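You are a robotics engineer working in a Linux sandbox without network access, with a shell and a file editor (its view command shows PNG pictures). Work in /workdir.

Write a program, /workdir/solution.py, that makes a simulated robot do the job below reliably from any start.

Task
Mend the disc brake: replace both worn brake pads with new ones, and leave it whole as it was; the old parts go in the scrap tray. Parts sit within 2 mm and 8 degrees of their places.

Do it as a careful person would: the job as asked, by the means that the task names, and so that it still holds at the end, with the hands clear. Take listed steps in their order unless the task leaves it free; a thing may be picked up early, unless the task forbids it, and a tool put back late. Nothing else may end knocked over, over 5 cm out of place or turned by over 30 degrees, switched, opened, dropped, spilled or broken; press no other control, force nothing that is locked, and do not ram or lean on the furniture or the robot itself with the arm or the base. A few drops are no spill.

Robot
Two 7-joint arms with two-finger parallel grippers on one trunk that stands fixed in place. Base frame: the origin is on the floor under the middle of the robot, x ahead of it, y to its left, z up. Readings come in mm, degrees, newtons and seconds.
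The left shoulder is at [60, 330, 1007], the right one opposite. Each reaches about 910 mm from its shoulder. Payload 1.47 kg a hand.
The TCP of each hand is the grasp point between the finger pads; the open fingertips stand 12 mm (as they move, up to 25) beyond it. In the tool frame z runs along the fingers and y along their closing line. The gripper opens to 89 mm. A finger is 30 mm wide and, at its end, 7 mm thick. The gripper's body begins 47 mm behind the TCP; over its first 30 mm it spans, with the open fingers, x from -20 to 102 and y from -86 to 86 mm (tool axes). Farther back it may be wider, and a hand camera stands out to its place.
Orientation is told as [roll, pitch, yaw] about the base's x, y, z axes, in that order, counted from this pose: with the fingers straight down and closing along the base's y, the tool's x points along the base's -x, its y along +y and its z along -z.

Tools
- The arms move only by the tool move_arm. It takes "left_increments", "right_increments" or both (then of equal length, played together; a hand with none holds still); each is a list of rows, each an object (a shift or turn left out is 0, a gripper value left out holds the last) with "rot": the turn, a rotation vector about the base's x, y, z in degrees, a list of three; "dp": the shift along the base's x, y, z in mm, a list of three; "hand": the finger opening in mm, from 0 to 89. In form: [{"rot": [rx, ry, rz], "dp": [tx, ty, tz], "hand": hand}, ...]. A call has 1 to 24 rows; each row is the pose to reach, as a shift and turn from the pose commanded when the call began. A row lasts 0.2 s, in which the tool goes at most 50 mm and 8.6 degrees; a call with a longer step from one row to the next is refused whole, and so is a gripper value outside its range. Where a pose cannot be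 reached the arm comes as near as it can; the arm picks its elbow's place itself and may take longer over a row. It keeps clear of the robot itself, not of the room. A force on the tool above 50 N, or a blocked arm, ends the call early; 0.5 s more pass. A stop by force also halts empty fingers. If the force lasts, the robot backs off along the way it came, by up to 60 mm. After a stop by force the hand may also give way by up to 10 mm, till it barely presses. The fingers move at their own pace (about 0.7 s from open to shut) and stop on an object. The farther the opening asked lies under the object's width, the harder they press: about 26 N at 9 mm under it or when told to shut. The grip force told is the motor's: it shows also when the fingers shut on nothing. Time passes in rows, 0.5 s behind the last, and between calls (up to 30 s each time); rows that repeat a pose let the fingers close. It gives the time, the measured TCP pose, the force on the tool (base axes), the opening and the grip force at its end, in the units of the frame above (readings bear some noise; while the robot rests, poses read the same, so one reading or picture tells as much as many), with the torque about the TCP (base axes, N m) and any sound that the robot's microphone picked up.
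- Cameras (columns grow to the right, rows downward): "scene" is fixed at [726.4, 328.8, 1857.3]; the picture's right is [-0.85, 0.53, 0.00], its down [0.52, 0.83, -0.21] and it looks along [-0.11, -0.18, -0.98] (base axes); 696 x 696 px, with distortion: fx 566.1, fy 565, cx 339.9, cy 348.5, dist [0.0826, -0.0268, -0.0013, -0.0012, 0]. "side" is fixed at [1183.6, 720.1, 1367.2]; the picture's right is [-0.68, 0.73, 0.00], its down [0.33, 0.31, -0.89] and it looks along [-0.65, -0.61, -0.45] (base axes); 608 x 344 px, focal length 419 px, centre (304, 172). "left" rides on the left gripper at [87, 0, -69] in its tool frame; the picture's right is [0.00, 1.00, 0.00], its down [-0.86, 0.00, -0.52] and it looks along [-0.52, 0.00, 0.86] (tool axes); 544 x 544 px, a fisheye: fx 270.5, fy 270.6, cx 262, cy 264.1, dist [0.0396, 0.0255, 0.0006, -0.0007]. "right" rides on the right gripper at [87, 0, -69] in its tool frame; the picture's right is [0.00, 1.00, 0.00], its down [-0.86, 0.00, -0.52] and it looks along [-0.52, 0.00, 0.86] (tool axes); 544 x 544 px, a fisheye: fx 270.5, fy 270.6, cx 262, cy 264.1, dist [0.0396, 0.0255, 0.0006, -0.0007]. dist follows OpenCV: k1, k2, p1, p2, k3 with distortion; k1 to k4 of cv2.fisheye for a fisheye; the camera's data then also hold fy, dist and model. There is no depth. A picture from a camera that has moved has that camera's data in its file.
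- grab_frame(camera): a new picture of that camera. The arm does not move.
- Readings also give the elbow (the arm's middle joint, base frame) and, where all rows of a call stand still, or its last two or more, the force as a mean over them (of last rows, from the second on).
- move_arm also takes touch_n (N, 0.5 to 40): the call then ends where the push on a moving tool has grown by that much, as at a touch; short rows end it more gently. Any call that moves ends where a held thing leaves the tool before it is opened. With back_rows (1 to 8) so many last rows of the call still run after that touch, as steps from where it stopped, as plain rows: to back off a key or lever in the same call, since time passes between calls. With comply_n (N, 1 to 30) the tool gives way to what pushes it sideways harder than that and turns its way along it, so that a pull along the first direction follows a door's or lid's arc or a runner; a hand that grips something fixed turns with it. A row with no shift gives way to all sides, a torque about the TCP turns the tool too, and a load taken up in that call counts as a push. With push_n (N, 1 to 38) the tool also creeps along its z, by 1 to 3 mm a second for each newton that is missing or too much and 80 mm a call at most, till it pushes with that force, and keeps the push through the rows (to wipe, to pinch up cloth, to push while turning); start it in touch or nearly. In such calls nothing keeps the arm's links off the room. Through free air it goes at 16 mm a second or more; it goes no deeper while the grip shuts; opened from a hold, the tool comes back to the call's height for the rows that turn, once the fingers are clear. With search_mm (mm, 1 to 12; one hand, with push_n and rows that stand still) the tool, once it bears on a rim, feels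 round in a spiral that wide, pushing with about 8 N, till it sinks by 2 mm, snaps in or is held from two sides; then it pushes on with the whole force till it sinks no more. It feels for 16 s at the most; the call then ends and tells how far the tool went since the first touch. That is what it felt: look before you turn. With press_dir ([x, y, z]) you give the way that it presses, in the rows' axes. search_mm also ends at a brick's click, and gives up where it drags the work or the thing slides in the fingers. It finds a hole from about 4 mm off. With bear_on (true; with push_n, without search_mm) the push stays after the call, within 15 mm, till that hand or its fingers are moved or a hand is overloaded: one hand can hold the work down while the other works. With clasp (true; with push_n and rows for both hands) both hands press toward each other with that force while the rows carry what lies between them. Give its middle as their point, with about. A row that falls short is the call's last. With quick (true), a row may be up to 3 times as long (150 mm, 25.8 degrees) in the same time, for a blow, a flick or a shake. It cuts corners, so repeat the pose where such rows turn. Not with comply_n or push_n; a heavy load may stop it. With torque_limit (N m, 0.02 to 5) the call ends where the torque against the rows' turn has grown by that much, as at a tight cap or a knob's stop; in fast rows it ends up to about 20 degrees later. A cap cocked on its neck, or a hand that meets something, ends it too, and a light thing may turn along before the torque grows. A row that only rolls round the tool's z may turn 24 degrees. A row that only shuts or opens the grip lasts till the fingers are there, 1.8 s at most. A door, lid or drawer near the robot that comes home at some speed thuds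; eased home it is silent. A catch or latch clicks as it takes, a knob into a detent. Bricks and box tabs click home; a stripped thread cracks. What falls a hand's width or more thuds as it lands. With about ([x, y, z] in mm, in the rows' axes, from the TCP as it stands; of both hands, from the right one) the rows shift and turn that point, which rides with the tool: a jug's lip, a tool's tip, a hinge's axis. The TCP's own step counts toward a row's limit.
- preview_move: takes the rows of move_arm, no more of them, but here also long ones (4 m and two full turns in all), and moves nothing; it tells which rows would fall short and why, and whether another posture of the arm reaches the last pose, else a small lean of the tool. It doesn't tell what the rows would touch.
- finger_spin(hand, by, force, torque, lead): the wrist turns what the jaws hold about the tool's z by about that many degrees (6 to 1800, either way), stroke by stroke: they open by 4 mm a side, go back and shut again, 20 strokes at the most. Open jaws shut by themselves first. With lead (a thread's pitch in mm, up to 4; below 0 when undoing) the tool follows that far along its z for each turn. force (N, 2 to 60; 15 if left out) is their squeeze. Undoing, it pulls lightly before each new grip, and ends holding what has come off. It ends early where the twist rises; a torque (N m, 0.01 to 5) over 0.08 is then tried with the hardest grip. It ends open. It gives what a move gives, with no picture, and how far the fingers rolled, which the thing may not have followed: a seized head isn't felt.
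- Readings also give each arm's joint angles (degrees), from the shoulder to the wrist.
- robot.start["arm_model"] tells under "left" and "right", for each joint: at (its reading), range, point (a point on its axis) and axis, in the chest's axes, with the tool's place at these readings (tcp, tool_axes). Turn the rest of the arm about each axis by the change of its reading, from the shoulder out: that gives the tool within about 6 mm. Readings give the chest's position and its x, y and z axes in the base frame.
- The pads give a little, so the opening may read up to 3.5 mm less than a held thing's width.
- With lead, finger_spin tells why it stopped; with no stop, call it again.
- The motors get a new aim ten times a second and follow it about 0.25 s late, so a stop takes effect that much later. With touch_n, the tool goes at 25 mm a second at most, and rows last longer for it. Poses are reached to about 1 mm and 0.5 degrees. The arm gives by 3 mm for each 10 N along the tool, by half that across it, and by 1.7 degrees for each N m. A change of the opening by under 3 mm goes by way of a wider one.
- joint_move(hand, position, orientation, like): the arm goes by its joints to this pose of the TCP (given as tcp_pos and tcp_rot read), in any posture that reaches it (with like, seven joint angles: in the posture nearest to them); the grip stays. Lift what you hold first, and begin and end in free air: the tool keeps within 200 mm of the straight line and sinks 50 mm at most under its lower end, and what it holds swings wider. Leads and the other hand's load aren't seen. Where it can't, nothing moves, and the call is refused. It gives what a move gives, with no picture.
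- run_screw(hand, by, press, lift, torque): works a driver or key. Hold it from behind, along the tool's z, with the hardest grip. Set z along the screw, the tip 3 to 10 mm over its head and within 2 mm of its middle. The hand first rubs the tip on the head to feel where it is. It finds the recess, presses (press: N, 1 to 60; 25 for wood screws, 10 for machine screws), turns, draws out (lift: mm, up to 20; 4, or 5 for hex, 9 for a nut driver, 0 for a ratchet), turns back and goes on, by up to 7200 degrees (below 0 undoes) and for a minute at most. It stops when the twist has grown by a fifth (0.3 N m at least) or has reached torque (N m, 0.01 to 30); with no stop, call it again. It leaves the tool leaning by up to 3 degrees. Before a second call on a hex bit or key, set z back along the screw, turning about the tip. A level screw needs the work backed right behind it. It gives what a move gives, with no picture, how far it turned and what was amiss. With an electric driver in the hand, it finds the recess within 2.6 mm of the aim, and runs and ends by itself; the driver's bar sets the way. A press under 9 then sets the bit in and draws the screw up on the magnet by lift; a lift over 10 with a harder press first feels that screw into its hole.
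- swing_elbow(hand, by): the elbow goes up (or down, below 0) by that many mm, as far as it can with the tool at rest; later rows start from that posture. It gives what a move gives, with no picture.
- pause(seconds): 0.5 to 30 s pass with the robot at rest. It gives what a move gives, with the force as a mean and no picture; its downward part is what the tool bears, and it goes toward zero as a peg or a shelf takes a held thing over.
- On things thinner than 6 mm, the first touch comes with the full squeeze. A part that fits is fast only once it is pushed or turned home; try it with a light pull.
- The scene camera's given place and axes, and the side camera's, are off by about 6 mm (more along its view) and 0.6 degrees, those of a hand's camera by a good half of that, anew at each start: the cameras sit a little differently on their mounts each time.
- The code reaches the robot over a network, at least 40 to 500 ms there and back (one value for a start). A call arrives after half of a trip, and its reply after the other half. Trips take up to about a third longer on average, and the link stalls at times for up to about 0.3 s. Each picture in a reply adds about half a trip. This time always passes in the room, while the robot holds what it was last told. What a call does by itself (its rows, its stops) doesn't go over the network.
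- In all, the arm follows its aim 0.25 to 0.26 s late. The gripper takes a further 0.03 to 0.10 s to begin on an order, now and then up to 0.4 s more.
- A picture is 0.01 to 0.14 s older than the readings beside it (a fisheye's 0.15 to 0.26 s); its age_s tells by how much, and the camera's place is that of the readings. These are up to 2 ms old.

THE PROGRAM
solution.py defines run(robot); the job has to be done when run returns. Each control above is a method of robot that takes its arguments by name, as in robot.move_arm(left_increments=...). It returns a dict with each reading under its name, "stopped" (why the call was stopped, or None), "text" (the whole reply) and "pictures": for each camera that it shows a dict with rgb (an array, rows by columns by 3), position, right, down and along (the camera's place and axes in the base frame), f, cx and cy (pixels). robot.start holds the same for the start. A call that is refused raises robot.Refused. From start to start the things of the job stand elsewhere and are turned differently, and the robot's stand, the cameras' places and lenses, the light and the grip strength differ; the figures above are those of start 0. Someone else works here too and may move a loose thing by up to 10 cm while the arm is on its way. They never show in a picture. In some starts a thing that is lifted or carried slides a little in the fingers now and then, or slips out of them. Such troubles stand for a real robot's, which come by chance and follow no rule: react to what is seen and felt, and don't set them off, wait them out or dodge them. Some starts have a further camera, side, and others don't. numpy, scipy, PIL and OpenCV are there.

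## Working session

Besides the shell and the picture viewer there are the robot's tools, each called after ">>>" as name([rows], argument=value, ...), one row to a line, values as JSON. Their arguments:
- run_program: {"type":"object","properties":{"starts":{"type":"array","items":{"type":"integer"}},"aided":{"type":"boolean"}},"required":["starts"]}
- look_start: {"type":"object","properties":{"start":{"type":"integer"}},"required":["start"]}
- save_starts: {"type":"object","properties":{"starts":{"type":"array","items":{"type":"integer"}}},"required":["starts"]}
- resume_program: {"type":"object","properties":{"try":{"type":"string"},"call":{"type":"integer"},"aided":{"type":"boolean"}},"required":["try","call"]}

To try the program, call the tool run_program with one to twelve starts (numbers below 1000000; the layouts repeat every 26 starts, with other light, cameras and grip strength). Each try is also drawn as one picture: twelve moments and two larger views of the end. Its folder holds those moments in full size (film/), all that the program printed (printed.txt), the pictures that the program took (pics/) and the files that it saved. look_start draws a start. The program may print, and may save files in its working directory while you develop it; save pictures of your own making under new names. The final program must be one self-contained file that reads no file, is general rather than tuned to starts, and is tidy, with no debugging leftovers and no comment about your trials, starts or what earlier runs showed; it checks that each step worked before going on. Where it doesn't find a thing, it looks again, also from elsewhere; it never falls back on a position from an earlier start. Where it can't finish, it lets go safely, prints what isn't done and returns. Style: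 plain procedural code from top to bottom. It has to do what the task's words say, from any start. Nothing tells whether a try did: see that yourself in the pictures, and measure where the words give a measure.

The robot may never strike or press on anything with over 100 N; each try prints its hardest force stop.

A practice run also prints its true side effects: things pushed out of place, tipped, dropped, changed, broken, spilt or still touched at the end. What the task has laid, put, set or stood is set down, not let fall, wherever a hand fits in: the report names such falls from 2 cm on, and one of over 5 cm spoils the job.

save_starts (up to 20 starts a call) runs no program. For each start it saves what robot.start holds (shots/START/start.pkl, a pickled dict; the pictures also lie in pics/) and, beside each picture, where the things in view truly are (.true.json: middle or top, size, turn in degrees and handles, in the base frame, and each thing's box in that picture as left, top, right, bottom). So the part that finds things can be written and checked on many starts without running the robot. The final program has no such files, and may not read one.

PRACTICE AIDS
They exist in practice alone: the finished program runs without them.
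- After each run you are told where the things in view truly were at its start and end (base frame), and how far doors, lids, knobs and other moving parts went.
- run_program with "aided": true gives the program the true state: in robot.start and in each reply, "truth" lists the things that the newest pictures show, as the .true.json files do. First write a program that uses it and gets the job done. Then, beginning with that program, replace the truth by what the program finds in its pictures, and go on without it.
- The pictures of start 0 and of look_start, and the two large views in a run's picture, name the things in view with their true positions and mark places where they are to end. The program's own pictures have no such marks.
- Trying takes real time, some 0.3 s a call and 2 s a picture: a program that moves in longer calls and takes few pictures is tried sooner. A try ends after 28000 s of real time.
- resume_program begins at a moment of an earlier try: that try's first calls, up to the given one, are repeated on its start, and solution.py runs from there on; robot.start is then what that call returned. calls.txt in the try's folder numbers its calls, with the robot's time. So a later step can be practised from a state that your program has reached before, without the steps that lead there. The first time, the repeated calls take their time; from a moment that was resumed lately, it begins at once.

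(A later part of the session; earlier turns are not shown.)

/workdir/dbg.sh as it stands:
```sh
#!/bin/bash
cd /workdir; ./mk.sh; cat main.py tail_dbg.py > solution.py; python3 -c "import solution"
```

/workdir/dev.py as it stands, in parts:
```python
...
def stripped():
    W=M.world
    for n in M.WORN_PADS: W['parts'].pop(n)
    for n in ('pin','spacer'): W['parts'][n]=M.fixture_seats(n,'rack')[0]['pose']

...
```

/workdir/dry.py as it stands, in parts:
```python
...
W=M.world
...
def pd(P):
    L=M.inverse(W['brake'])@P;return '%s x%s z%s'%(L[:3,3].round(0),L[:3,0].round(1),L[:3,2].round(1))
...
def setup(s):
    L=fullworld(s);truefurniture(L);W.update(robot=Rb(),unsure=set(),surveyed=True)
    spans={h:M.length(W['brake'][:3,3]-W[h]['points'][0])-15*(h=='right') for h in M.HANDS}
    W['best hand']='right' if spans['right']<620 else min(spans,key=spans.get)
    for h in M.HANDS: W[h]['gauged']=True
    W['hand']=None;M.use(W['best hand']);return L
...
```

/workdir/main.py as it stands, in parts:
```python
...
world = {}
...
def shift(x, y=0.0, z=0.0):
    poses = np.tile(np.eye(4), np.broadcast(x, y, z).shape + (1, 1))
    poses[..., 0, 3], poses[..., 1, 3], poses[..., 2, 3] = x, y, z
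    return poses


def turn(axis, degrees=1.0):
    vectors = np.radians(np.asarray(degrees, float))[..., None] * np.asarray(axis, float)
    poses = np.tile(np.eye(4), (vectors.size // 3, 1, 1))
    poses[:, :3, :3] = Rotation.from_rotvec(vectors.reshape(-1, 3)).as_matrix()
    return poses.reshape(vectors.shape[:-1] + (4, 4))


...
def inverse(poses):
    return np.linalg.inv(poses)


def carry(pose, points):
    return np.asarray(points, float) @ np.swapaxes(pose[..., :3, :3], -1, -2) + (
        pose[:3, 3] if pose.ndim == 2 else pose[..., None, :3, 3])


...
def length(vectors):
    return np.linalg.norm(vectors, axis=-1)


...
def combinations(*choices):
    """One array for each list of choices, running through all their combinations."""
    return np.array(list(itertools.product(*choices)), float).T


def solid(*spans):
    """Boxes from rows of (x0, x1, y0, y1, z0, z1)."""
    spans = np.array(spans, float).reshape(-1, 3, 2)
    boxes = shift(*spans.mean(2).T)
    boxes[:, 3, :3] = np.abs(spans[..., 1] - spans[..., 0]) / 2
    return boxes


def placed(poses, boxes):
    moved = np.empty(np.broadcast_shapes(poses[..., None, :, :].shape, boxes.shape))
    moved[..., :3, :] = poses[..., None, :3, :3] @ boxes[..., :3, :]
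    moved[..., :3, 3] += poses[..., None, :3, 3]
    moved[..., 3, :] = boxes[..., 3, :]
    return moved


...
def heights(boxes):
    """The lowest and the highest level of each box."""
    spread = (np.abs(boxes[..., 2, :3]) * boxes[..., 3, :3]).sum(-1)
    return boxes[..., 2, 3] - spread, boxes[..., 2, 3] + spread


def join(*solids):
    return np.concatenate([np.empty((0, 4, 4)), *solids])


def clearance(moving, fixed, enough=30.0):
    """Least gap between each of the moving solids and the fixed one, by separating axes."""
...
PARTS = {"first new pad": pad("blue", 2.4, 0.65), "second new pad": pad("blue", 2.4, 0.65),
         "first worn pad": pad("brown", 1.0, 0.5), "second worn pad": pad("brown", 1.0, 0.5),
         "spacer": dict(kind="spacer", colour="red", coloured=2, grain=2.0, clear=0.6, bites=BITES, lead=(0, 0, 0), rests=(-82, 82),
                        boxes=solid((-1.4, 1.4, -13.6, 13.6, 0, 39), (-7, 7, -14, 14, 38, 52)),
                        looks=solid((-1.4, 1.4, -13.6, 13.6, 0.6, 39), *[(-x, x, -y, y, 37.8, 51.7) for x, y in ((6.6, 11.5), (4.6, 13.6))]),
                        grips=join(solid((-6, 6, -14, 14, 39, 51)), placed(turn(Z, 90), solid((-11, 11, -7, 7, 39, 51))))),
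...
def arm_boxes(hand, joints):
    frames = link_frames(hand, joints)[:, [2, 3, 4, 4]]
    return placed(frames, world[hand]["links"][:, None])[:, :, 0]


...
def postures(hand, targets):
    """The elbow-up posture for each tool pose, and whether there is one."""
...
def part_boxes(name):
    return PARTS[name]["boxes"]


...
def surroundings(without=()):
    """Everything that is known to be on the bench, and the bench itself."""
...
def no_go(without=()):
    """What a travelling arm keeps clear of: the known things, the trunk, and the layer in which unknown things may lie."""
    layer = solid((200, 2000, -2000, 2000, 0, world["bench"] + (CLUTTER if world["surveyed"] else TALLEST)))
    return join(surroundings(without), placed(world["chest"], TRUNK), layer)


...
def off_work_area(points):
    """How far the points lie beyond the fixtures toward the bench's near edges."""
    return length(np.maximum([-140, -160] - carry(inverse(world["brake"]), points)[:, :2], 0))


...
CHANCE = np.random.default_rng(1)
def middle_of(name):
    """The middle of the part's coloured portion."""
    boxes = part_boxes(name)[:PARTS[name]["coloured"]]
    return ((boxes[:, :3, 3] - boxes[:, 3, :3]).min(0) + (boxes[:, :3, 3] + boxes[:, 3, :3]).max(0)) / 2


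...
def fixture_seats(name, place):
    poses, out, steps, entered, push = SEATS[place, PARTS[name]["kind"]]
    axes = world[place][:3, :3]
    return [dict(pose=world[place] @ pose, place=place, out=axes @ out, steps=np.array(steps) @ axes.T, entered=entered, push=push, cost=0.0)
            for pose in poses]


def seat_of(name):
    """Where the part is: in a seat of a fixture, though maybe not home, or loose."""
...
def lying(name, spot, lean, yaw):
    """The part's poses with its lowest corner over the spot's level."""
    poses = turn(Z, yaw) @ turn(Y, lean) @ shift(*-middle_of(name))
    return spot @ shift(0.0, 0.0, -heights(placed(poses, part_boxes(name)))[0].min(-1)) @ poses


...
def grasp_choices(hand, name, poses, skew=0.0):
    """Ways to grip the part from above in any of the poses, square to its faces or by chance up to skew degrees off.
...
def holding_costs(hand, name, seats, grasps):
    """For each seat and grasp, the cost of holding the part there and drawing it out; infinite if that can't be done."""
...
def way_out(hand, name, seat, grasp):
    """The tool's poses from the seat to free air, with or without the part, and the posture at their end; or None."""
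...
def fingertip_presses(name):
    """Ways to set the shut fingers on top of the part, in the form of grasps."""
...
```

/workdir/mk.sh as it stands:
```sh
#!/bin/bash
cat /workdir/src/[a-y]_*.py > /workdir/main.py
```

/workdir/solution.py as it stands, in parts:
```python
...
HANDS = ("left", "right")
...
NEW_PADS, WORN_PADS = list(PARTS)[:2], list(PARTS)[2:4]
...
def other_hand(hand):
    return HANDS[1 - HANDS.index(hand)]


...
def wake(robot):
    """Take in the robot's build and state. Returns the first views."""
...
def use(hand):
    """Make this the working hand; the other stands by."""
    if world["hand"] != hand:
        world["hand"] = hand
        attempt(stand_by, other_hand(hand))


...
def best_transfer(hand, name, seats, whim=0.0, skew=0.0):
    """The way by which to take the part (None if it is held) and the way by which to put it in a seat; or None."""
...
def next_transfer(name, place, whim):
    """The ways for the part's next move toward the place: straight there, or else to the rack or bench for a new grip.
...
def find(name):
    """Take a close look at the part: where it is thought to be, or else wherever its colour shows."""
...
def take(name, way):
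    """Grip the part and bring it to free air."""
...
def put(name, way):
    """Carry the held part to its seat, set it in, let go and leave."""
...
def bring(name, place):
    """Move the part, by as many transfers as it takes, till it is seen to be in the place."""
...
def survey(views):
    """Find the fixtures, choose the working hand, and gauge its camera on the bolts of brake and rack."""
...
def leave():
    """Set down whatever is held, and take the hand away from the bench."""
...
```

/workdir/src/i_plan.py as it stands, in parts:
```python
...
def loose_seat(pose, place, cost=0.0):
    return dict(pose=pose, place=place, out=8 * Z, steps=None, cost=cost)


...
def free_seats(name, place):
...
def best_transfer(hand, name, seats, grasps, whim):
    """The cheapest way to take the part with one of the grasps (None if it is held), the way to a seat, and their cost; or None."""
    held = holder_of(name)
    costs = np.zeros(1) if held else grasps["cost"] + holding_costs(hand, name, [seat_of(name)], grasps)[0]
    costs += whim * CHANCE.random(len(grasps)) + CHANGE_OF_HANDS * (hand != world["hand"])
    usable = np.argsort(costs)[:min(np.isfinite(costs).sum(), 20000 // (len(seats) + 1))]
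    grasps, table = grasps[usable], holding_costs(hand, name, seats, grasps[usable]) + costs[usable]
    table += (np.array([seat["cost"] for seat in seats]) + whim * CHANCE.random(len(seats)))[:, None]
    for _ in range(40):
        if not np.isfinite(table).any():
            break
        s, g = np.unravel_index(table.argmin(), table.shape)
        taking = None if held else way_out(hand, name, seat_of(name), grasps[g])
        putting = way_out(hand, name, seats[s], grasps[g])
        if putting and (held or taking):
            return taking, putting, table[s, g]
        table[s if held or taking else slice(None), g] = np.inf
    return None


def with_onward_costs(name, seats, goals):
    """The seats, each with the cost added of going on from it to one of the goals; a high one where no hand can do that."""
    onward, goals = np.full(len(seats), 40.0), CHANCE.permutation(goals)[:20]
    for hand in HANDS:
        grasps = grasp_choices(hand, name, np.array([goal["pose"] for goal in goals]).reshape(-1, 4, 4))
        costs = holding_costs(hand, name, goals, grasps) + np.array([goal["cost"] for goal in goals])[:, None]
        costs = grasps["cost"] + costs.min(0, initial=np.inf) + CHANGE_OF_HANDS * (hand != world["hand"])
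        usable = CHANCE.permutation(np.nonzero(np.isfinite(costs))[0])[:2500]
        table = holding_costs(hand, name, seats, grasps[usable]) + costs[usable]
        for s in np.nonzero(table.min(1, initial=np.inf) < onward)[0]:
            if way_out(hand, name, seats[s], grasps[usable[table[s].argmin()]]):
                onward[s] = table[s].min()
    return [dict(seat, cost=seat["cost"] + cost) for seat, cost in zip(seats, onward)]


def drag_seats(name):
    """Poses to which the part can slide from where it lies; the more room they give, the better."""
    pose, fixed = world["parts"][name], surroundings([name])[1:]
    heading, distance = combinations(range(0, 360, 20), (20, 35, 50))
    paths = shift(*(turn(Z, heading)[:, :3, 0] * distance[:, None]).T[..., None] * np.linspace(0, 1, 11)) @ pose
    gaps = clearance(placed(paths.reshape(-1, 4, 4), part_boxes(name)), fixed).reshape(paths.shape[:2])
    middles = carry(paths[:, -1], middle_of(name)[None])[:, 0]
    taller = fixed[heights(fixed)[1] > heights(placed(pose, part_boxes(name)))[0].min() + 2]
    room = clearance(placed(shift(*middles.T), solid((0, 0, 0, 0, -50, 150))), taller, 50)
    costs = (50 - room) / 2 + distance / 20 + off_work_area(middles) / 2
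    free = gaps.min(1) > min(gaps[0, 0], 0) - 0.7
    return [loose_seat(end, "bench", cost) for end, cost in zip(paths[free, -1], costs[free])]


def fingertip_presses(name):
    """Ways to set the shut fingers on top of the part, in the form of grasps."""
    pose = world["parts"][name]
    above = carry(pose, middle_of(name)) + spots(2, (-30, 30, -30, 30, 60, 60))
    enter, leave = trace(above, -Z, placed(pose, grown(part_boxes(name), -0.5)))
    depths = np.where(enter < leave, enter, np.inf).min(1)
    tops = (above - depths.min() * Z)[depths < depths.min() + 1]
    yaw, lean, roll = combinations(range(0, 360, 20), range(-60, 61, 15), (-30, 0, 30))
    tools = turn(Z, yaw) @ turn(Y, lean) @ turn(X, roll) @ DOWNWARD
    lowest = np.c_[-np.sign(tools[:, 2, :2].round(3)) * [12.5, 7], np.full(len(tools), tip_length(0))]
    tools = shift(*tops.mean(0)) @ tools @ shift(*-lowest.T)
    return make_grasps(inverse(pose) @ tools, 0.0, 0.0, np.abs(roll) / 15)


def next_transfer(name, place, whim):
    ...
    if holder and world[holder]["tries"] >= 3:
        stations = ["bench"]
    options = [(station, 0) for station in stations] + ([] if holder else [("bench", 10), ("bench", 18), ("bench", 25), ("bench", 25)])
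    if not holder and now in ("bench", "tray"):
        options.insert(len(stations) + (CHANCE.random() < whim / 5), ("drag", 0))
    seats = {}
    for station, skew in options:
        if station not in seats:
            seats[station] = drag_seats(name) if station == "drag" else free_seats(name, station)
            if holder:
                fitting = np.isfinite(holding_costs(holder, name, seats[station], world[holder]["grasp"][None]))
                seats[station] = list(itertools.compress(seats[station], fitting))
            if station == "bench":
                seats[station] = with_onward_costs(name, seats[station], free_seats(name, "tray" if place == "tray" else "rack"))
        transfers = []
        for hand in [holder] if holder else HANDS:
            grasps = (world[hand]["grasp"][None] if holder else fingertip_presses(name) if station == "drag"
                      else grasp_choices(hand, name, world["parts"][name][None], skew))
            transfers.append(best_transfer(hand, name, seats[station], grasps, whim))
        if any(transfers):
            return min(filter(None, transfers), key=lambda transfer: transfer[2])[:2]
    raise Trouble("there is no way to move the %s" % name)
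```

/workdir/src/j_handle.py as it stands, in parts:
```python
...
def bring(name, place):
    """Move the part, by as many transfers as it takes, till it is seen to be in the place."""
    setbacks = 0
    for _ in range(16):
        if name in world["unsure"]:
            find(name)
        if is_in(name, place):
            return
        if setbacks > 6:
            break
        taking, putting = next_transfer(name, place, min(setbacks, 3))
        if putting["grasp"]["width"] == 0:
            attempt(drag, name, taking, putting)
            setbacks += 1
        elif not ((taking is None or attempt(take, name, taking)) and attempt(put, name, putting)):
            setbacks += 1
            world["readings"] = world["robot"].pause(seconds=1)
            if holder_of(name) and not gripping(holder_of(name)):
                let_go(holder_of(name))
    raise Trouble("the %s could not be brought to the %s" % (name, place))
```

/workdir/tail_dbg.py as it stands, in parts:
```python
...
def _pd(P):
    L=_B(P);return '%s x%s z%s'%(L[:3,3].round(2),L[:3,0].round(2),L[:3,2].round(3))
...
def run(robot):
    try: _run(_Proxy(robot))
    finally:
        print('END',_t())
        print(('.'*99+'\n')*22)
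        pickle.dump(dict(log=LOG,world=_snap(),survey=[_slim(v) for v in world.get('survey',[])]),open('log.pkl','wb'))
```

```bash
cd /workdir; cat > t51.py <<'E'
from dry import *
rng=np.random.default_rng(int(sys.argv[1]))
def attempt(action,*a):
    try: action(*a)
    except M.Trouble as e: OUT.append('  Setback: %s'%e);return False
    return True
M.attempt=attempt
t0=time.time()
while time.time()-t0<float(sys.argv[2]):
    s=rng.integers(26);setup(s);name=['pin','spacer','second new pad','second worn pad'][rng.integers(4)]
    P=W['parts']
    for n in ('pin','spacer'): P[n]=M.fixture_seats(n,'rack')[0]['pose']
    P['first worn pad']=M.lying('first worn pad',W['tray']@M.shift(26,0,4.),72,0)
    if name!='second worn pad':
        P['second worn pad']=M.lying('first worn pad',W['tray']@M.shift(-26,0,4.),72,180)
        P['first new pad']=M.fixture_seats('first new pad','brake')[0]['pose']
    else: P['first new pad']=P['first new pad']
    if name in('pin','spacer'): P['second new pad']=M.fixture_seats('first new pad','brake')[1]['pose']
    if name=='pin': P['spacer']=M.fixture_seats('spacer','brake')[0]['pose']
    fixed=M.surroundings([name])
    while True:
        u,v=rng.uniform(-170,90),rng.uniform(-190,150);lev=[0,0,8,4][rng.integers(4)]
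        pose=M.lying(name,W['brake']@M.shift(u,v,lev+.05),rng.choice(M.PARTS[name]['rests']),rng.uniform(0,360))
        g=M.clearance(M.placed(pose[None],M.part_boxes(name)),fixed[1:])[0]
        below=M.clearance(M.placed(W['brake'][None]@M.shift(u,v,lev-1.),M.solid((0,0,0,0,0,0))),fixed)[0]<0
        if below and -0.3<g<8: break
    P[name]=pose;N[0]=0;OUT.clear();t=time.time()
    ok=attempt(M.bring,name,'tray' if 'worn' in name else 'brake')
    print('==',s,name,pd(pose),M.seat_of(name)['place'],'gap%.1f'%g,'OK' if ok else 'FAIL',N[0],'drags',sum('DRAG' in o for o in OUT),'%.0fs'%(time.time()-t),flush=True)
    if not ok or N[0]>4: print('\n'.join(OUT),flush=True)
E
export OMP_NUM_THREADS=1; (timeout 570 python3 t51.py 1 480 > o2/a.txt 2>&1 &) ; timeout 570 python3 t51.py 2 480 > o2/b.txt 2>&1; sleep 30; cat o2/a.txt o2/b.txt | cut -c1-170
```

```text
== 12 second new pad [49. 34.  2.] x[ 0.3  0.1 -1. ] z[0.8 0.4 0.3] brake gap6.4 OK 5 drags 2 30s
  second new pad -> bench left DRAG [68. 27.  2.] x[ 0.3  0.1 -1. ] z[0.8 0.4 0.3] cpu9
  second new pad -> bench left DRAG [72. 47.  2.] x[ 0.3  0.1 -1. ] z[0.8 0.4 0.3] cpu10
  second new pad -> bench left g0 th-90f b2 a-7 [-122.  112.    2.] x[ 0.  -0.3 -1. ] z[ 0.  -0.9  0.3] cpu8
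  second new pad -> rack left g5 th-30 b-3 a1 [ -83. -125.    8.] x[ 1. -0.  0.] z[0. 0. 1.] cpu1
  second new pad -> brake left g0 th0 b6 a7 [-4.  0. 70.] x[-1.  0.  0.] z[0. 0. 1.] cpu1
== 2 spacer [-22.  42.  10.] x[0.1 0.1 1. ] z[-0.4 -0.9  0.1] brake gap0.0 OK 3 drags 1 7s
== 9 second new pad [-183.  -82.    4.] x[0.1 0.1 1. ] z[ 0.6  0.8 -0.1] brake gap4.7 OK 2 drags 0 2s
== 2 pin [-52.  80.   6.] x[-0.9 -0.4 -0.1] z[-0.1 -0.   1. ] brake gap7.1 OK 3 drags 1 4s
== 20 second worn pad [-30. -16.  12.] x[0.  0.1 1. ] z[ 0.2  1.  -0.1] tray gap0.1 OK 1 drags 0 1s
== 6 second new pad [-49. -41.   4.] x[-0.1  0.1  1. ] z[-0.7  0.7 -0.1] brake gap1.8 OK 2 drags 0 2s
== 4 pin [-147. -162.   13.] x[0.8 0.5 0. ] z[0. 0. 1.] brake gap0.1 OK 2 drags 0 0s
== 4 second worn pad [-29.  82.   4.] x[0.1 0.1 1. ] z[ 0.8  0.6 -0.1] bench gap3.1 FAIL 0 drags 0 14s
  Setback: there is no way to move the second worn pad
== 7 second new pad [ 52. 108.   4.] x[-0.   0.1  1. ] z[-0.4  0.9 -0.1] brake gap6.8 OK 3 drags 0 11s
== 22 second worn pad [-106.  -79.   12.] x[-0.1 -0.1  1. ] z[-0.8 -0.6 -0.1] tray gap0.1 OK 1 drags 0 1s
== 2 second new pad [ 48. -22.   4.] x[0.1 0.1 1. ] z[ 0.8  0.6 -0.1] brake gap2.8 OK 4 drags 1 19s
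== 0 spacer [-85. -45.   2.] x[0.1 0.  1. ] z[-0.9 -0.3  0.1] brake gap1.3 OK 6 drags 3 23s
  spacer -> bench right DRAG [-52. -33.   2.] x[0.1 0.  1. ] z[-0.9 -0.3  0.1] cpu5
  spacer -> bench right DRAG [-67. -45.   2.] x[0.1 0.  1. ] z[-0.9 -0.3  0.1] cpu5
  spacer -> bench right DRAG [-49. -39.   2.] x[0.1 0.  1. ] z[-0.9 -0.3  0.1] cpu6
  spacer -> bench right g0 th75 b6 a7 [  83. -129.    2.] x[-0.   0.1  1. ] z[ 0.  -1.   0.1] cpu6
  spacer -> rack right g0 th30f b4 a-10 [   5. -125.    8.] x[-1.  0.  0.] z[0. 0. 1.] cpu0
  spacer -> brake right g0 th0 b4 a-4 [ 0. -0. 74.] x[-1.  0.  0.] z[0. 0. 1.] cpu1
== 13 second new pad [ 85. -16.   2.] x[-0.3 -0.1 -1. ] z[-0.9 -0.2  0.3] brake gap4.2 OK 3 drags 0 14s
== 1 pin [-31. -82.  14.] x[-1.   0.2 -0.1] z[-0.1  0.   1. ] brake gap0.4 OK 3 drags 0 6s
== 3 pin [-169. -130.    5.] x[-0.6  0.8  0. ] z[0. 0. 1.] brake gap3.8 OK 4 drags 1 11s
== 14 spacer [  5. 132.   2.] x[-0.1  0.1 -1. ] z[-0.8  0.6  0.1] brake gap7.2 OK 2 drags 0 1s
== 23 spacer [-94.  39.   2.] x[-0.1  0.   1. ] z[ 1.  -0.2  0.1] brake gap4.8 OK 3 drags 0 6s
== 8 pin [-150. -170.   14.] x[-0.7 -0.7 -0.1] z[-0.1 -0.1  1. ] brake gap0.4 OK 2 drags 0 0s
== 15 second worn pad [ 11. 139.   2.] x[ 0.3  0.1 -1. ] z[0.8 0.4 0.3] tray gap3.0 OK 2 drags 1 32s
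== 0 second new pad [  39. -133.    4.] x[ 0.1 -0.   1. ] z[ 0.8 -0.5 -0.1] brake gap5.2 OK 3 drags 0 13s
== 19 second worn pad [ 42. -34.  12.] x[-0.  -0.1  1. ] z[-0.5 -0.9 -0.1] tray gap0.1 OK 1 drags 0 1s
== 22 second worn pad [-146.  100.    4.] x[0.1 0.  1. ] z[ 0.8  0.5 -0.1] tray gap5.3 OK 1 drags 0 1s
== 25 pin [ 55. -52.   5.] x[ 0.9 -0.3  0. ] z[0. 0. 1.] brake gap7.5 OK 5 drags 2 12s
  pin -> bench right DRAG [ 90. -52.   5.] x[ 0.9 -0.3  0. ] z[0. 0. 1.] cpu4
  pin -> bench right DRAG [105. -39.   5.] x[ 0.9 -0.3  0. ] z[0. 0. 1.] cpu4
  pin -> bench right g0 th-15f b3 a-10 [-92. -11.   6.] x[ 0.4 -0.9 -0.1] z[ 0.  -0.1  1. ] cpu4
  pin -> rack right g0 th0 b3 a-0 [-133. -125.   22.] x[ 1. -0.  0.] z[0. 0. 1.] cpu0
  pin -> brake right g0 th0f b3 a10 [-17.  -0.  95.] x[1. 0. 0.] z[0. 0. 1.] cpu0
== 10 pin [-129.  -88.   14.] x[-0.7 -0.7 -0.1] z[-0.1 -0.1  1. ] brake gap0.1 OK 2 drags 0 0s
== 9 second new pad [-111. -184.   10.] x[-0.2  0.2 -1. ] z[-0.6  0.7  0.3] brake gap0.5 OK 2 drags 0 2s
== 20 pin [-27.  55.  14.] x[ 1.   0.1 -0.1] z[0.1 0.  1. ] brake gap0.1 OK 3 drags 0 7s
== 8 spacer [-115.  113.    2.] x[ 0.1 -0.  -1. ] z[ 0.9 -0.4  0.1] brake gap1.4 OK 4 drags 1 12s
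== 17 second worn pad [-22. 138.   2.] x[-0.3 -0.1 -1. ] z[-0.9 -0.3  0.3] tray gap6.6 OK 1 drags 0 2s
== 1 second worn pad [43.  9.  4.] x[ 0.1 -0.   1. ] z[ 1.  -0.  -0.1] tray gap7.6 OK 1 drags 0 4s
== 3 spacer [ -27. -176.   10.] x[-0.  -0.1  1. ] z[0.2 1.  0.1] brake gap-0.2 OK 5 drags 2 21s
  spacer -> bench left DRAG [ -27. -196.   10.] x[-0.  -0.1  1. ] z[0.2 1.  0.1] cpu5
  spacer -> bench left DRAG [  -8. -199.   10.] x[-0.  -0.1  1. ] z[0.2 1.  0.1] cpu7
  spacer -> bench left g0 th90 b4 a-7 [-69.   4.   2.] x[0.1 0.1 1. ] z[-0.9 -0.5  0.1] cpu7
  spacer -> rack left g0 th30f b6 a-10 [   5. -125.    8.] x[-1.  0.  0.] z[0. 0. 1.] cpu0
  spacer -> brake left g0 th0 b4 a-0 [ 0.  0. 74.] x[ 1. -0.  0.] z[0. 0. 1.] cpu1
== 14 second worn pad [-184.  -45.    2.] x[ 0.3 -0.1 -1. ] z[ 0.9 -0.4  0.3] tray gap1.9 OK 1 drags 0 1s
== 13 second worn pad [-66.  25.   4.] x[-0.   0.1  1. ] z[-0.5  0.8 -0.1] tray gap6.2 OK 1 drags 0 1s
== 21 second new pad [  34. -161.    4.] x[ 0.1 -0.   1. ] z[ 0.8 -0.5 -0.1] brake gap4.5 OK 2 drags 0 2s
== 10 spacer [-31.  16.  10.] x[ 0.1 -0.1 -1. ] z[ 0.6 -0.8  0.1] bench gap0.0 FAIL 0 drags 0 8s
  Setback: there is no way to move the spacer
== 13 spacer [69. 71.  2.] x[ 0.  -0.1  1. ] z[-0.2  1.   0.1] brake gap2.5 OK 3 drags 0 7s
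== 15 spacer [-46. -86.  10.] x[ 0.1 -0.   1. ] z[-1.   0.2  0.1] brake gap0.0 OK 2 drags 0 1s
== 21 spacer [84. 12.  2.] x[-0.1  0.1 -1. ] z[-0.6  0.8  0.1] brake gap4.9 OK 5 drags 2 14s
  spacer -> bench right DRAG [104.  15.   2.] x[-0.1  0.1 -1. ] z[-0.6  0.8  0.1] cpu4
  spacer -> bench right DRAG [110.  34.   2.] x[-0.1  0.1 -1. ] z[-0.6  0.8  0.1] cpu4
  spacer -> bench right g0 th-90 b2 a10 [162.  50.   2.] x[-0.1 -0.1 -1. ] z[-0.5 -0.8  0.1] cpu5
  spacer -> rack left g0 th-30 b8 a-10 [   5. -125.    8.] x[ 1. -0.  0.] z[0. 0. 1.] cpu0
  spacer -> brake left g0 th-30 b4 a7 [ 0.  0. 74.] x[ 1. -0.  0.] z[0. 0. 1.] cpu1
== 7 spacer [28. 22. 10.] x[0.  0.1 1. ] z[-0.3 -0.9  0.1] bench gap0.0 FAIL 0 drags 0 8s
  Setback: there is no way to move the spacer
== 0 second worn pad [-136.   71.    4.] x[0.  0.1 1. ] z[ 0.1  1.  -0.1] tray gap2.0 OK 1 drags 0 3s
== 21 second worn pad [-15.   1.  12.] x[-0.  -0.1  1. ] z[-0.3 -0.9 -0.1] tray gap0.1 OK 1 drags 0 1s
== 8 spacer [-20.  95.   2.] x[ 0.1  0.1 -1. ] z[0.8 0.6 0.1] bench gap1.2 FAIL 7 drags 7 30s
  spacer -> bench right DRAG [-5. 83.  2.] x[ 0.1  0.1 -1. ] z[0.8 0.6 0.1] cpu4
  spacer -> bench right DRAG [-20.  95.   2.] x[ 0.1  0.1 -1. ] z[0.8 0.6 0.1] cpu4
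  spacer -> bench right DRAG [-5. 83.  2.] x[ 0.1  0.1 -1. ] z[0.8 0.6 0.1] cpu4
  spacer -> bench right DRAG [-20.  95.   2.] x[ 0.1  0.1 -1. ] z[0.8 0.6 0.1] cpu4
  spacer -> bench right DRAG [-5. 83.  2.] x[ 0.1  0.1 -1. ] z[0.8 0.6 0.1] cpu4
  spacer -> bench right DRAG [-24.  89.   2.] x[ 0.1  0.1 -1. ] z[0.8 0.6 0.1] cpu5
  spacer -> bench right DRAG [-4. 89.  2.] x[ 0.1  0.1 -1. ] z[0.8 0.6 0.1] cpu4
  Setback: the spacer could not be brought to the brake
== 15 pin [-26.  50.  14.] x[-1.   0.  -0.1] z[-0.1  0.   1. ] brake gap0.4 OK 4 drags 1 16s
== 4 second worn pad [-84.  91.   4.] x[0.  0.1 1. ] z[ 0.2  1.  -0.1] tray gap1.3 OK 2 drags 0 17s
== 0 second new pad [-133.   76.    4.] x[0.  0.1 1. ] z[ 0.   1.  -0.1] brake gap5.9 OK 3 drags 0 15s
== 19 pin [-108. -164.   14.] x[ 0.1 -1.  -0.1] z[ 0.  -0.1  1. ] brake gap0.4 OK 2 drags 0 0s
== 7 second worn pad [-144.   15.    4.] x[ 0.  -0.1  1. ] z[ 0.1 -1.  -0.1] tray gap4.1 OK 1 drags 0 2s
== 6 second new pad [ 84. -22.   2.] x[-0.3 -0.2 -1. ] z[-0.8 -0.5  0.3] brake gap3.8 OK 3 drags 0 12s
== 11 spacer [  42. -114.   10.] x[-0.1  0.1 -1. ] z[-0.7  0.7  0.1] brake gap0.0 OK 4 drags 1 13s
== 10 second new pad [ 55. -59.   2.] x[ 0.1  0.3 -1. ] z[0.2 0.9 0.3] brake gap3.9 OK 3 drags 1 12s
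== 17 second worn pad [82.  3.  2.] x[-0.3 -0.2 -1. ] z[-0.8 -0.5  0.3] tray gap0.7 OK 1 drags 0 1s
== 1 second worn pad [  68. -166.    4.] x[-0.1 -0.1  1. ] z[-0.8 -0.6 -0.1] tray gap7.2 OK 1 drags 0 4s
== 6 pin [-144.  143.   10.] x[ 0.  -1.  -0.1] z[ 0.  -0.1  1. ] tray gap0.1 FAIL 7 drags 7 34s
  pin -> bench right DRAG [-141.  123.   10.] x[ 0.  -1.  -0.1] z[ 0.  -0.1  1. ] cpu4
  pin -> bench right DRAG [-138.  143.   10.] x[ 0.  -1.  -0.1] z[ 0.  -0.1  1. ] cpu6
  pin -> bench right DRAG [-141.  123.   10.] x[ 0.  -1.  -0.1] z[ 0.  -0.1  1. ] cpu5
  pin -> bench right DRAG [-138.  143.   10.] x[ 0.  -1.  -0.1] z[ 0.  -0.1  1. ] cpu5
  pin -> bench right DRAG [-141.  123.   10.] x[ 0.  -1.  -0.1] z[ 0.  -0.1  1. ] cpu5
  pin -> bench right DRAG [-138.  143.   10.] x[ 0.  -1.  -0.1] z[ 0.  -0.1  1. ] cpu4
  pin -> bench right DRAG [-141.  123.   10.] x[ 0.  -1.  -0.1] z[ 0.  -0.1  1. ] cpu4
  Setback: the pin could not be brought to the brake
== 7 pin [-121.  -84.   14.] x[-1.   0.2 -0.1] z[-0.1  0.   1. ] brake gap0.4 OK 2 drags 0 1s
== 20 pin [-148.  -80.   13.] x[0.7 0.7 0. ] z[0. 0. 1.] brake gap0.1 OK 2 drags 0 0s
== 15 second worn pad [-137.  -52.    2.] x[-0.3 -0.1 -1. ] z[-0.9 -0.3  0.3] tray gap5.0 OK 1 drags 0 1s
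== 3 second worn pad [-4. 21. 12.] x[ 0.  -0.1  1. ] z[ 0.4 -0.9 -0.1] bench gap0.1 FAIL 0 drags 0 28s
  Setback: there is no way to move the second worn pad
== 21 spacer [-26. 131.   2.] x[-0.1 -0.   1. ] z[1.  0.1 0.1] brake gap0.3 OK 7 drags 4 22s
  spacer -> bench left DRAG [-76. 122.   2.] x[-0.1 -0.   1. ] z[1.  0.1 0.1] cpu4
  spacer -> bench left DRAG [-88. 137.   2.] x[-0.1 -0.   1. ] z[1.  0.1 0.1] cpu4
  spacer -> bench left DRAG [-106.  147.    2.] x[-0.1 -0.   1. ] z[1.  0.1 0.1] cpu4
  spacer -> bench left DRAG [-106.  127.    2.] x[-0.1 -0.   1. ] z[1.  0.1 0.1] cpu4
  spacer -> bench left g0 th126 b2 a-10 [  77. -124.    2.] x[-0.1  0.1  1. ] z[ 0.4 -0.9  0.1] cpu4
  spacer -> rack left g0 th30f b4 a-7 [   5. -125.    8.] x[-1.  0.  0.] z[0. 0. 1.] cpu0
  spacer -> brake right g0 th0 b4 a-0 [ 0.  0. 74.] x[-1.  0.  0.] z[0. 0. 1.] cpu1
== 21 second new pad [-102.  -91.   10.] x[-0.3  0.1 -1. ] z[-0.9  0.3  0.3] brake gap0.1 OK 2 drags 0 2s
== 17 spacer [43. -4. 10.] x[-0.1  0.  -1. ] z[-1.   0.1  0.1] bench gap0.0 FAIL 0 drags 0 8s
  Setback: there is no way to move the spacer
== 6 second worn pad [-56.  29.   2.] x[-0.1  0.3 -1. ] z[-0.2  0.9  0.3] tray gap4.2 OK 1 drags 0 1s
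== 8 second worn pad [-66. 110.   4.] x[ 0.1 -0.   1. ] z[ 1.  -0.3 -0.1] tray gap5.8 OK 5 drags 4 52s
  second worn pad -> bench right DRAG [-85. 103.   4.] x[ 0.1 -0.   1. ] z[ 1.  -0.3 -0.1] cpu11
  second worn pad -> bench right DRAG [-65. 103.   4.] x[ 0.1 -0.   1. ] z[ 1.  -0.3 -0.1] cpu12
  second worn pad -> bench right DRAG [-85. 103.   4.] x[ 0.1 -0.   1. ] z[ 1.  -0.3 -0.1] cpu14
  second worn pad -> bench right DRAG [-105.  103.    4.] x[ 0.1 -0.   1. ] z[ 1.  -0.3 -0.1] cpu14
  second worn pad -> tray right g1 th105f b1 a4 [53. 22.  5.] x[-0.  0.  1.] z[ 1.  -0.1  0. ] cpu1
== 10 spacer [  41. -127.    2.] x[ 0.  -0.1 -1. ] z[ 0.  -1.   0.1] brake gap2.9 OK 2 drags 0 1s
== 0 pin [ 4. 10. 13.] x[ 0.4 -0.9  0. ] z[0. 0. 1.] bench gap0.0 FAIL 0 drags 0 5s
  Setback: there is no way to move the pin
== 25 second new pad [-8. 31. 12.] x[-0.1 -0.   1. ] z[-0.9 -0.3 -0.1] brake gap0.1 OK 2 drags 0 2s
== 9 second worn pad [-157.  -64.    2.] x[ 0.3  0.2 -1. ] z[0.8 0.5 0.3] tray gap2.2 OK 1 drags 0 1s
== 18 spacer [-42.  -3.  10.] x[ 0.1 -0.  -1. ] z[ 1.  -0.   0.1] bench gap0.0 FAIL 0 drags 0 8s
  Setback: there is no way to move the spacer
== 15 second worn pad [-25.  88.   4.] x[-0.1  0.   1. ] z[-1.   0.1 -0.1] tray gap1.1 OK 1 drags 0 1s
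== 12 second worn pad [59. 77.  2.] x[-0.  -0.3 -1. ] z[-0.1 -0.9  0.3] tray gap3.9 OK 3 drags 2 53s
== 22 second new pad [ -19. -161.   12.] x[-0.1 -0.   1. ] z[-0.9 -0.3 -0.1] brake gap0.1 OK 2 drags 0 2s
== 3 second new pad [20. 24. 12.] x[-0.  -0.1  1. ] z[-0.2 -1.  -0.1] bench gap0.1 FAIL 0 drags 0 16s
  Setback: there is no way to move the second new pad
== 12 second worn pad [ 35. 171.   4.] x[-0.  -0.1  1. ] z[-0.  -1.  -0.1] tray gap0.0 OK 2 drags 0 28s
== 19 pin [-146. -155.   13.] x[-0.2 -1.   0. ] z[0. 0. 1.] brake gap0.0 OK 2 drags 0 0s
== 12 spacer [  31. -157.    2.] x[-0.1 -0.   1. ] z[0.9 0.3 0.1] brake gap2.4 OK 3 drags 0 6s
== 8 pin [ 51. 116.   6.] x[ 1.   0.  -0.1] z[0.1 0.  1. ] bench gap7.4 FAIL 7 drags 7 24s
  pin -> bench right DRAG [ 70. 122.   6.] x[ 1.   0.  -0.1] z[0.1 0.  1. ] cpu3
  pin -> bench right DRAG [ 90. 123.   6.] x[ 1.   0.  -0.1] z[0.1 0.  1. ] cpu3
  pin -> bench right DRAG [137. 140.   6.] x[ 1.   0.  -0.1] z[0.1 0.  1. ] cpu3
  pin -> bench right DRAG [152. 153.   6.] x[ 1.   0.  -0.1] z[0.1 0.  1. ] cpu3
  pin -> bench right DRAG [155. 172.   6.] x[ 1.   0.  -0.1] z[0.1 0.  1. ] cpu4
  pin -> bench right DRAG [174. 165.   6.] x[ 1.   0.  -0.1] z[0.1 0.  1. ] cpu4
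  pin -> bench right DRAG [194. 165.   6.] x[ 1.   0.  -0.1] z[0.1 0.  1. ] cpu3
  Setback: the pin could not be brought to the brake
== 3 second new pad [-28. -74.  12.] x[0.  0.1 1. ] z[ 0.1  1.  -0.1] brake gap-0.2 OK 3 drags 0 11s
== 19 spacer [-40. -13.   2.] x[0.1 0.  1. ] z[-1.  -0.2  0.1] brake gap1.4 OK 2 drags 0 1s
== 11 second new pad [-26. -20.  10.] x[ 0.1  0.3 -1. ] z[0.2 0.9 0.3] bench gap0.1 FAIL 0 drags 0 16s
  Setback: there is no way to move the second new pad
== 19 second new pad [75. 50.  4.] x[-0.  -0.1  1. ] z[-0.4 -0.9 -0.1] brake gap7.2 OK 5 drags 2 33s
  second new pad -> bench right DRAG [95. 53.  4.] x[-0.  -0.1  1. ] z[-0.4 -0.9 -0.1] cpu10
  second new pad -> bench right DRAG [114.  56.   4.] x[-0.  -0.1  1. ] z[-0.4 -0.9 -0.1] cpu10
  second new pad -> bench right g2 th90 b4 a7 [-153.   10.    4.] x[ 0.  -0.1  1. ] z[ 0.4 -0.9 -0.1] cpu10
  second new pad -> rack right g0 th45f b2 a-10 [ -40. -125.    8.] x[-1.  0.  0.] z[0. 0. 1.] cpu1
  second new pad -> brake right g0 th0f b8 a-7 [-4.  0. 70.] x[-1.  0.  0.] z[0. 0. 1.] cpu1
== 13 pin [  34. -150.    5.] x[ 0.5 -0.9  0. ] z[0. 0. 1.] brake gap0.1 OK 3 drags 1 7s
== 25 spacer [  34. -183.    2.] x[-0.1 -0.1  1. ] z[0.6 0.8 0.1] brake gap3.0 OK 3 drags 0 9s
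== 2 second new pad [-160.   47.    2.] x[ 0.3  0.1 -1. ] z[0.9 0.3 0.3] brake gap3.9 OK 3 drags 1 13s
== 2 second worn pad [ 21. 124.   4.] x[-0.  -0.1  1. ] z[-0.2 -1.  -0.1] bench gap2.1 FAIL 0 drags 0 17s
  Setback: there is no way to move the second worn pad
== 6 second worn pad [-139.  -93.   10.] x[ 0.3  0.1 -1. ] z[0.9 0.4 0.3] tray gap0.1 OK 1 drags 0 2s
== 24 second worn pad [ -56. -159.   12.] x[ 0.1 -0.   1. ] z[ 0.9 -0.3 -0.1] tray gap-0.3 OK 1 drags 0 4s
== 16 second worn pad [-166.  -74.    2.] x[ 0.1  0.3 -1. ] z[0.2 0.9 0.3] tray gap3.0 OK 1 drags 0 2s
== 25 pin [-81. -86.  13.] x[0.9 0.4 0. ] z[0. 0. 1.] brake gap0.0 OK 3 drags 1 8s
== 23 second worn pad [  56. -181.    2.] x[-0.1  0.3 -1. ] z[-0.3  0.9  0.3] tray gap3.8 OK 2 drags 0 13s
== 23 second worn pad [   6. -189.    2.] x[ 0.3 -0.  -1. ] z[ 1.  -0.   0.3] tray gap2.6 OK 2 drags 0 13s
== 0 pin [-134.   98.    5.] x[ 0.9 -0.4  0. ] z[0. 0. 1.] brake gap2.9 OK 2 drags 0 0s
== 3 second worn pad [-133.  -64.    2.] x[-0.3  0.2 -1. ] z[-0.8  0.5  0.3] tray gap2.5 OK 1 drags 0 2s
== 12 pin [-14. -55.  13.] x[ 0.4 -0.9  0. ] z[0. 0. 1.] bench gap0.0 FAIL 0 drags 0 3s
  Setback: there is no way to move the pin
== 3 second worn pad [57. 72.  4.] x[-0.1  0.1  1. ] z[-0.7  0.7 -0.1] tray gap3.3 OK 7 drags 6 107s
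  second worn pad -> bench left DRAG [50. 91.  4.] x[-0.1  0.1  1. ] z[-0.7  0.7 -0.1] cpu12
  second worn pad -> bench left DRAG [68. 81.  4.] x[-0.1  0.1  1. ] z[-0.7  0.7 -0.1] cpu17
  second worn pad -> bench left DRAG [55. 96.  4.] x[-0.1  0.1  1. ] z[-0.7  0.7 -0.1] cpu15
  second worn pad -> bench left DRAG [72. 86.  4.] x[-0.1  0.1  1. ] z[-0.7  0.7 -0.1] cpu15
  second worn pad -> bench left DRAG [107.  92.   4.] x[-0.1  0.1  1. ] z[-0.7  0.7 -0.1] cpu18
  second worn pad -> bench left DRAG [141.  98.   4.] x[-0.1  0.1  1. ] z[-0.7  0.7 -0.1] cpu27
  second worn pad -> tray left g1 th60f b1 a-7 [126.   3.   4.] x[ 0.1 -0.5  0.9] z[-0.1  0.9  0.5] cpu0
```

```bash
cd /workdir; cat > t52.py <<'E'
from dry import *
def case(s,name,u,v,lean,yaw):
    setup(s);stripped();P=W['parts']
    for n in M.NEW_PADS:
        if n!=name: P.pop(n)
    print(s,{n:None if W[n] is None else (M.inverse(W['brake'])@W[n])[:2,3].round() for n in M.FINDERS})
    P[name]=M.lying(name,W['brake']@M.shift(u,v,.05),lean,yaw);print(pd(P[name]))
    for h in M.HANDS:
        g=M.grasp_choices(h,name,P[name][None]);seat=M.seat_of(name)
        room=M.clearance(M.placed(P[name],g['room'].reshape(-1,4,4)).reshape(g['room'].shape),M.surroundings([name]),5)
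        tools=P[name]@g['tool'];j,ok=M.postures(h,tools);ag=M.clearance(M.arm_boxes(h,j),M.no_go([name]),40)
        c=M.holding_costs(h,name,[seat],g)[0]
        wo=[M.way_out(h,name,seat,g[k]) is not None for k in np.argsort(c)[:min(30,np.isfinite(c).sum())]]
        print(h,len(g),'room',(room>.3).sum(),'reach',((room>.3)&ok).sum(),'arm',((room>.3)&ok&(ag>14)).sum(),'finite',np.isfinite(c).sum(),'wayout',sum(wo),len(wo))
case(8,'pin',100,123,6,0)
case(21,'spacer',80,30,82,180-37)
case(0,'pin',4,10,0,-66)
case(19,'second new pad',85,35,-95,66)
case(2,'second worn pad',17,105,-95,80)
E
python3 t52.py
```

```text
8 {'tray': array([86., 46.]), 'bottle': array([ 220., -150.]), 'leaflet': array([-120.,  343.])}
[106. 123.   6.] x[ 1.   0.  -0.1] z[0.1 0.  1. ]
left 280 room 4 reach 0 arm 0 finite 0 wayout 0 0
right 280 room 4 reach 4 arm 0 finite 0 wayout 0 0
21 {'tray': array([-117.,   14.]), 'bottle': array([ 219., -150.]), 'leaflet': array([-73., 354.])}
[101.  15.   2.] x[-0.1  0.1 -1. ] z[-0.8  0.6  0.1]
left 958 room 44 reach 0 arm 0 finite 0 wayout 0 0
right 958 room 44 reach 44 arm 0 finite 0 wayout 0 0
0 {'tray': array([-123.,   14.]), 'bottle': array([ 219., -151.]), 'leaflet': array([-104.,  401.])}
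[6. 5. 5.] x[ 0.4 -0.9  0. ] z[0. 0. 1.]
left 252 room 0 reach 0 arm 0 finite 0 wayout 0 0
right 252 room 0 reach 0 arm 0 finite 0 wayout 0 0
19 {'tray': array([-114.,  136.]), 'bottle': array([ 220., -151.]), 'leaflet': array([ -3., 292.])}
[94. 55.  4.] x[-0.  -0.1  1. ] z[-0.4 -0.9 -0.1]
left 3814 room 93 reach 0 arm 0 finite 0 wayout 0 0
right 3814 room 93 reach 93 arm 8 finite 8 wayout 8 8
2 {'tray': array([-117.,  134.]), 'bottle': array([ 220., -149.]), 'leaflet': array([-56., 341.])}
[ 21. 126.   4.] x[-0.  -0.1  1. ] z[-0.2 -1.  -0.1]
left 3814 room 4 reach 0 arm 0 finite 0 wayout 0 0
right 3814 room 4 reach 4 arm 0 finite 0 wayout 0 0
```

```bash
cd /workdir; python3 - <<'E'
def sub(f,a,b,n=1):
    s=open('src/'+f).read(); assert s.count(a)>=1,(f,a); open('src/'+f,'w').write(s.replace(a,b) if n==0 else s.replace(a,b,n))
sub('i_plan.py','''    onward, goals = np.full(len(seats), 40.0), CHANCE.permutation(goals)[:20]
''','''    onward, goals = np.full(len(seats), 60.0), sorted(goals, key=lambda goal: goal["cost"] + 20 * CHANCE.random())[:20]
''')
s=open('src/i_plan.py').read()
a=s.index('def drag_seats');b=s.index('def fingertip_presses')
s=s[:a]+'''def drag_seats(name, goals):
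    """Poses to which the part can slide from where it lies; the more room they give and the nearer a cheap goal, the better."""
    pose, fixed = world["parts"][name], surroundings([name])[1:]
    heading, distance = combinations(range(0, 360, 20), (15, 30, 50, 75))
    paths = shift(*(turn(Z, heading)[:, :3, 0] * distance[:, None]).T[..., None] * np.linspace(0, 1, 16)) @ pose
    gaps = clearance(placed(paths.reshape(-1, 4, 4), part_boxes(name)), fixed).reshape(paths.shape[:2])
    middles = carry(paths[:, -1], middle_of(name)[None])[:, 0]
    taller = fixed[heights(fixed)[1] > heights(placed(pose, part_boxes(name)))[0].min() + 2]
    room = clearance(placed(shift(*middles.T), solid((0, 0, 0, 0, -50, 150))), taller, 40)
    to_go = np.min([np.full(len(middles), 100)] + [goal["cost"] + length(middles - goal["pose"][:3, 3]) / 6 for goal in goals], 0)
    costs = to_go - room / 3 + distance / 20 + off_work_area(middles) / 2
    free = gaps.min(1) > min(gaps[0, 0], 0) - 0.7
    return [dict(loose_seat(path[-1], "bench", cost), path=path) for path, cost in zip(paths[free], costs[free])]


'''+s[b:]
s=s.replace('''        if putting and (held or taking):
            return''','''        if "path" in seats[s] and clearance(placed(seats[s]["path"], grasps["room"][g]), surroundings([name])).min() < 0.3:
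            putting = None
        if putting and (held or taking):
            return''')
s=s.replace('''            seats[station] = drag_seats(name) if station == "drag" else free_seats(name, station)
''','''            seats[station] = drag_seats(name, seats["bench"]) if station == "drag" else free_seats(name, station)
''').replace('''            if station == "bench":
                seats[station] = with_onward_costs(name, seats[station], free_seats(name, "tray" if place == "tray" else "rack"))
''','''            if station in ("bench", "drag"):
                goals = seats["bench"] if station == "drag" else free_seats(name, "tray" if place == "tray" else "rack")
                seats[station] = with_onward_costs(name, seats[station], goals)
''').replace('range(-60, 61, 15), (-30, 0, 30))','range(-66, 67, 11), (-30, 0, 30))')
open('src/i_plan.py','w').write(s)
sub('j_handle.py','''if putting["grasp"]["width"] == 0:''','''if "path" in putting["seat"]:''')
E
./mk.sh; export OMP_NUM_THREADS=1; (timeout 570 python3 t51.py 1 480 > o2/a.txt 2>&1 &) ; timeout 570 python3 t51.py 2 480 > o2/b.txt 2>&1; sleep 20; cat o2/a.txt o2/b.txt | grep -c OK;  cat o2/a.txt o2/b.txt | grep -v "OK [1-4] " | cut -c1-170
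```

```text
75
== 4 second worn pad [-29.  82.   4.] x[0.1 0.1 1. ] z[ 0.8  0.6 -0.1] bench gap3.1 FAIL 0 drags 0 20s
  Setback: there is no way to move the second worn pad
== 10 spacer [-31.  16.  10.] x[ 0.1 -0.1 -1. ] z[ 0.6 -0.8  0.1] bench gap0.0 FAIL 0 drags 0 12s
  Setback: there is no way to move the spacer
== 7 spacer [28. 22. 10.] x[0.  0.1 1. ] z[-0.3 -0.9  0.1] bench gap0.0 FAIL 0 drags 0 11s
  Setback: there is no way to move the spacer
== 8 spacer [-20.  95.   2.] x[ 0.1  0.1 -1. ] z[0.8 0.6 0.1] bench gap1.2 FAIL 7 drags 7 50s
  spacer -> bench right DRAG [-32.  86.   2.] x[ 0.1  0.1 -1. ] z[0.8 0.6 0.1] cpu7
  Setback: there is no free way for the right arm
  spacer -> bench right DRAG [-32.  86.   2.] x[ 0.1  0.1 -1. ] z[0.8 0.6 0.1] cpu6
  Setback: there is no free way for the right arm
  spacer -> bench right DRAG [-32.  86.   2.] x[ 0.1  0.1 -1. ] z[0.8 0.6 0.1] cpu6
  Setback: there is no free way for the right arm
  spacer -> bench right DRAG [-32.  86.   2.] x[ 0.1  0.1 -1. ] z[0.8 0.6 0.1] cpu7
  Setback: there is no free way for the right arm
  spacer -> bench right DRAG [-32.  86.   2.] x[ 0.1  0.1 -1. ] z[0.8 0.6 0.1] cpu7
  Setback: there is no free way for the right arm
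  spacer -> bench right DRAG [-28.  82.   2.] x[ 0.1  0.1 -1. ] z[0.8 0.6 0.1] cpu6
  Setback: there is no free way for the right arm
  spacer -> bench right DRAG [-32.  86.   2.] x[ 0.1  0.1 -1. ] z[0.8 0.6 0.1] cpu6
  Setback: there is no free way for the right arm
  Setback: the spacer could not be brought to the brake
== 17 spacer [43. -4. 10.] x[-0.1  0.  -1. ] z[-1.   0.1  0.1] bench gap0.0 FAIL 0 drags 0 12s
  Setback: there is no way to move the spacer
== 0 pin [ 4. 10. 13.] x[ 0.4 -0.9  0. ] z[0. 0. 1.] bench gap0.0 FAIL 0 drags 0 5s
  Setback: there is no way to move the pin
== 18 spacer [-42.  -3.  10.] x[ 0.1 -0.  -1. ] z[ 1.  -0.   0.1] bench gap0.0 FAIL 0 drags 0 11s
  Setback: there is no way to move the spacer
== 3 second new pad [20. 24. 12.] x[-0.  -0.1  1. ] z[-0.2 -1.  -0.1] bench gap0.1 FAIL 0 drags 0 23s
  Setback: there is no way to move the second new pad
== 8 pin [ 51. 116.   6.] x[ 1.   0.  -0.1] z[0.1 0.  1. ] bench gap7.4 FAIL 7 drags 7 34s
  pin -> bench right DRAG [ 36. 116.   6.] x[ 1.   0.  -0.1] z[0.1 0.  1. ] cpu4
  pin -> bench right DRAG [  8. 105.   6.] x[ 1.   0.  -0.1] z[0.1 0.  1. ] cpu4
  pin -> bench right DRAG [ 23. 105.   6.] x[ 1.   0.  -0.1] z[0.1 0.  1. ] cpu5
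  pin -> bench right DRAG [ -7. 105.   6.] x[ 1.   0.  -0.1] z[0.1 0.  1. ] cpu4
  pin -> bench right DRAG [  7. 100.   6.] x[ 1.   0.  -0.1] z[0.1 0.  1. ] cpu5
  Setback: there is no free way for the right arm
  pin -> bench right DRAG [  7. 100.   6.] x[ 1.   0.  -0.1] z[0.1 0.  1. ] cpu5
  Setback: there is no free way for the right arm
  pin -> bench right DRAG [  7. 100.   6.] x[ 1.   0.  -0.1] z[0.1 0.  1. ] cpu5
  Setback: there is no free way for the right arm
  Setback: the pin could not be brought to the brake
== 11 second new pad [-26. -20.  10.] x[ 0.1  0.3 -1. ] z[0.2 0.9 0.3] bench gap0.1 FAIL 0 drags 0 24s
  Setback: there is no way to move the second new pad
== 2 second worn pad [ 21. 124.   4.] x[-0.  -0.1  1. ] z[-0.2 -1.  -0.1] bench gap2.1 FAIL 0 drags 0 29s
  Setback: there is no way to move the second worn pad
== 12 pin [-14. -55.  13.] x[ 0.4 -0.9  0. ] z[0. 0. 1.] bench gap0.0 FAIL 0 drags 0 5s
  Setback: there is no way to move the pin
```

```bash
cd /workdir; python3 - <<'E'
s=open('tail_dbg.py').read()
s=s.replace("        print(('.'*99+'\\n')*22)\n","        print(('\\n'+' '*99)*22)\n")
open('tail_dbg.py','w').write(s)
E
cat > tail_drag.py <<'E'

def force_drag(name):
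    find(name)
    bench=with_onward_costs(name,free_seats(name,'bench'),free_seats(name,'rack'))
    seats=[s for s in drag_seats(name,bench) if length(s['pose'][:3,3]-world['parts'][name][:3,3])>25]
    tr=[best_transfer(h,name,seats,fingertip_presses(name),0) for h in HANDS]
    a,b,_=min(filter(None,tr),key=lambda t:t[2])
    print('DRAG',name,a['hand'],'from',_pd(world['parts'][name]),'to',_pd(b['seat']['pose']),'tool',_pd(a['poses'][0]))
    global VERB
    VERB=True
    attempt(drag,name,a,b)
    VERB=False
    find(name)
def _run(robot):
    survey(wake(robot))
    for name in NEW_PADS: find(name)
    for name in NEW_PADS: attempt(force_drag,name)
    use(other_hand(world['hand']));use(other_hand(world['hand']))
    for name,place in (('pin',(-47,0)),('spacer',(70,0))):
        seats=[loose_seat(p,'bench') for y in (-20,0,20) for x in (place[0]*1.5,-place[0]*1.5) for p in lying(name,world['brake']@shift(x,y),PARTS[name]['rests'][0],np.arange(0,360,45))]
        t=[best_transfer(h,name,seats,grasp_choices(h,name,world['parts'][name][None]),0) for h in HANDS]
        if any(t):
            a,b,_=min(filter(None,t),key=lambda t:t[2]);take(name,a);put(name,b);attempt(force_drag,name)
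        else:
            bring(name,'rack')
            a,b=next_transfer(name,'bench',0);take(name,a);put(name,b);attempt(force_drag,name)
    leave()
E
./dbg.sh; cat tail_drag.py >> solution.py; python3 -c "import solution"
```

```text
(no output)
```

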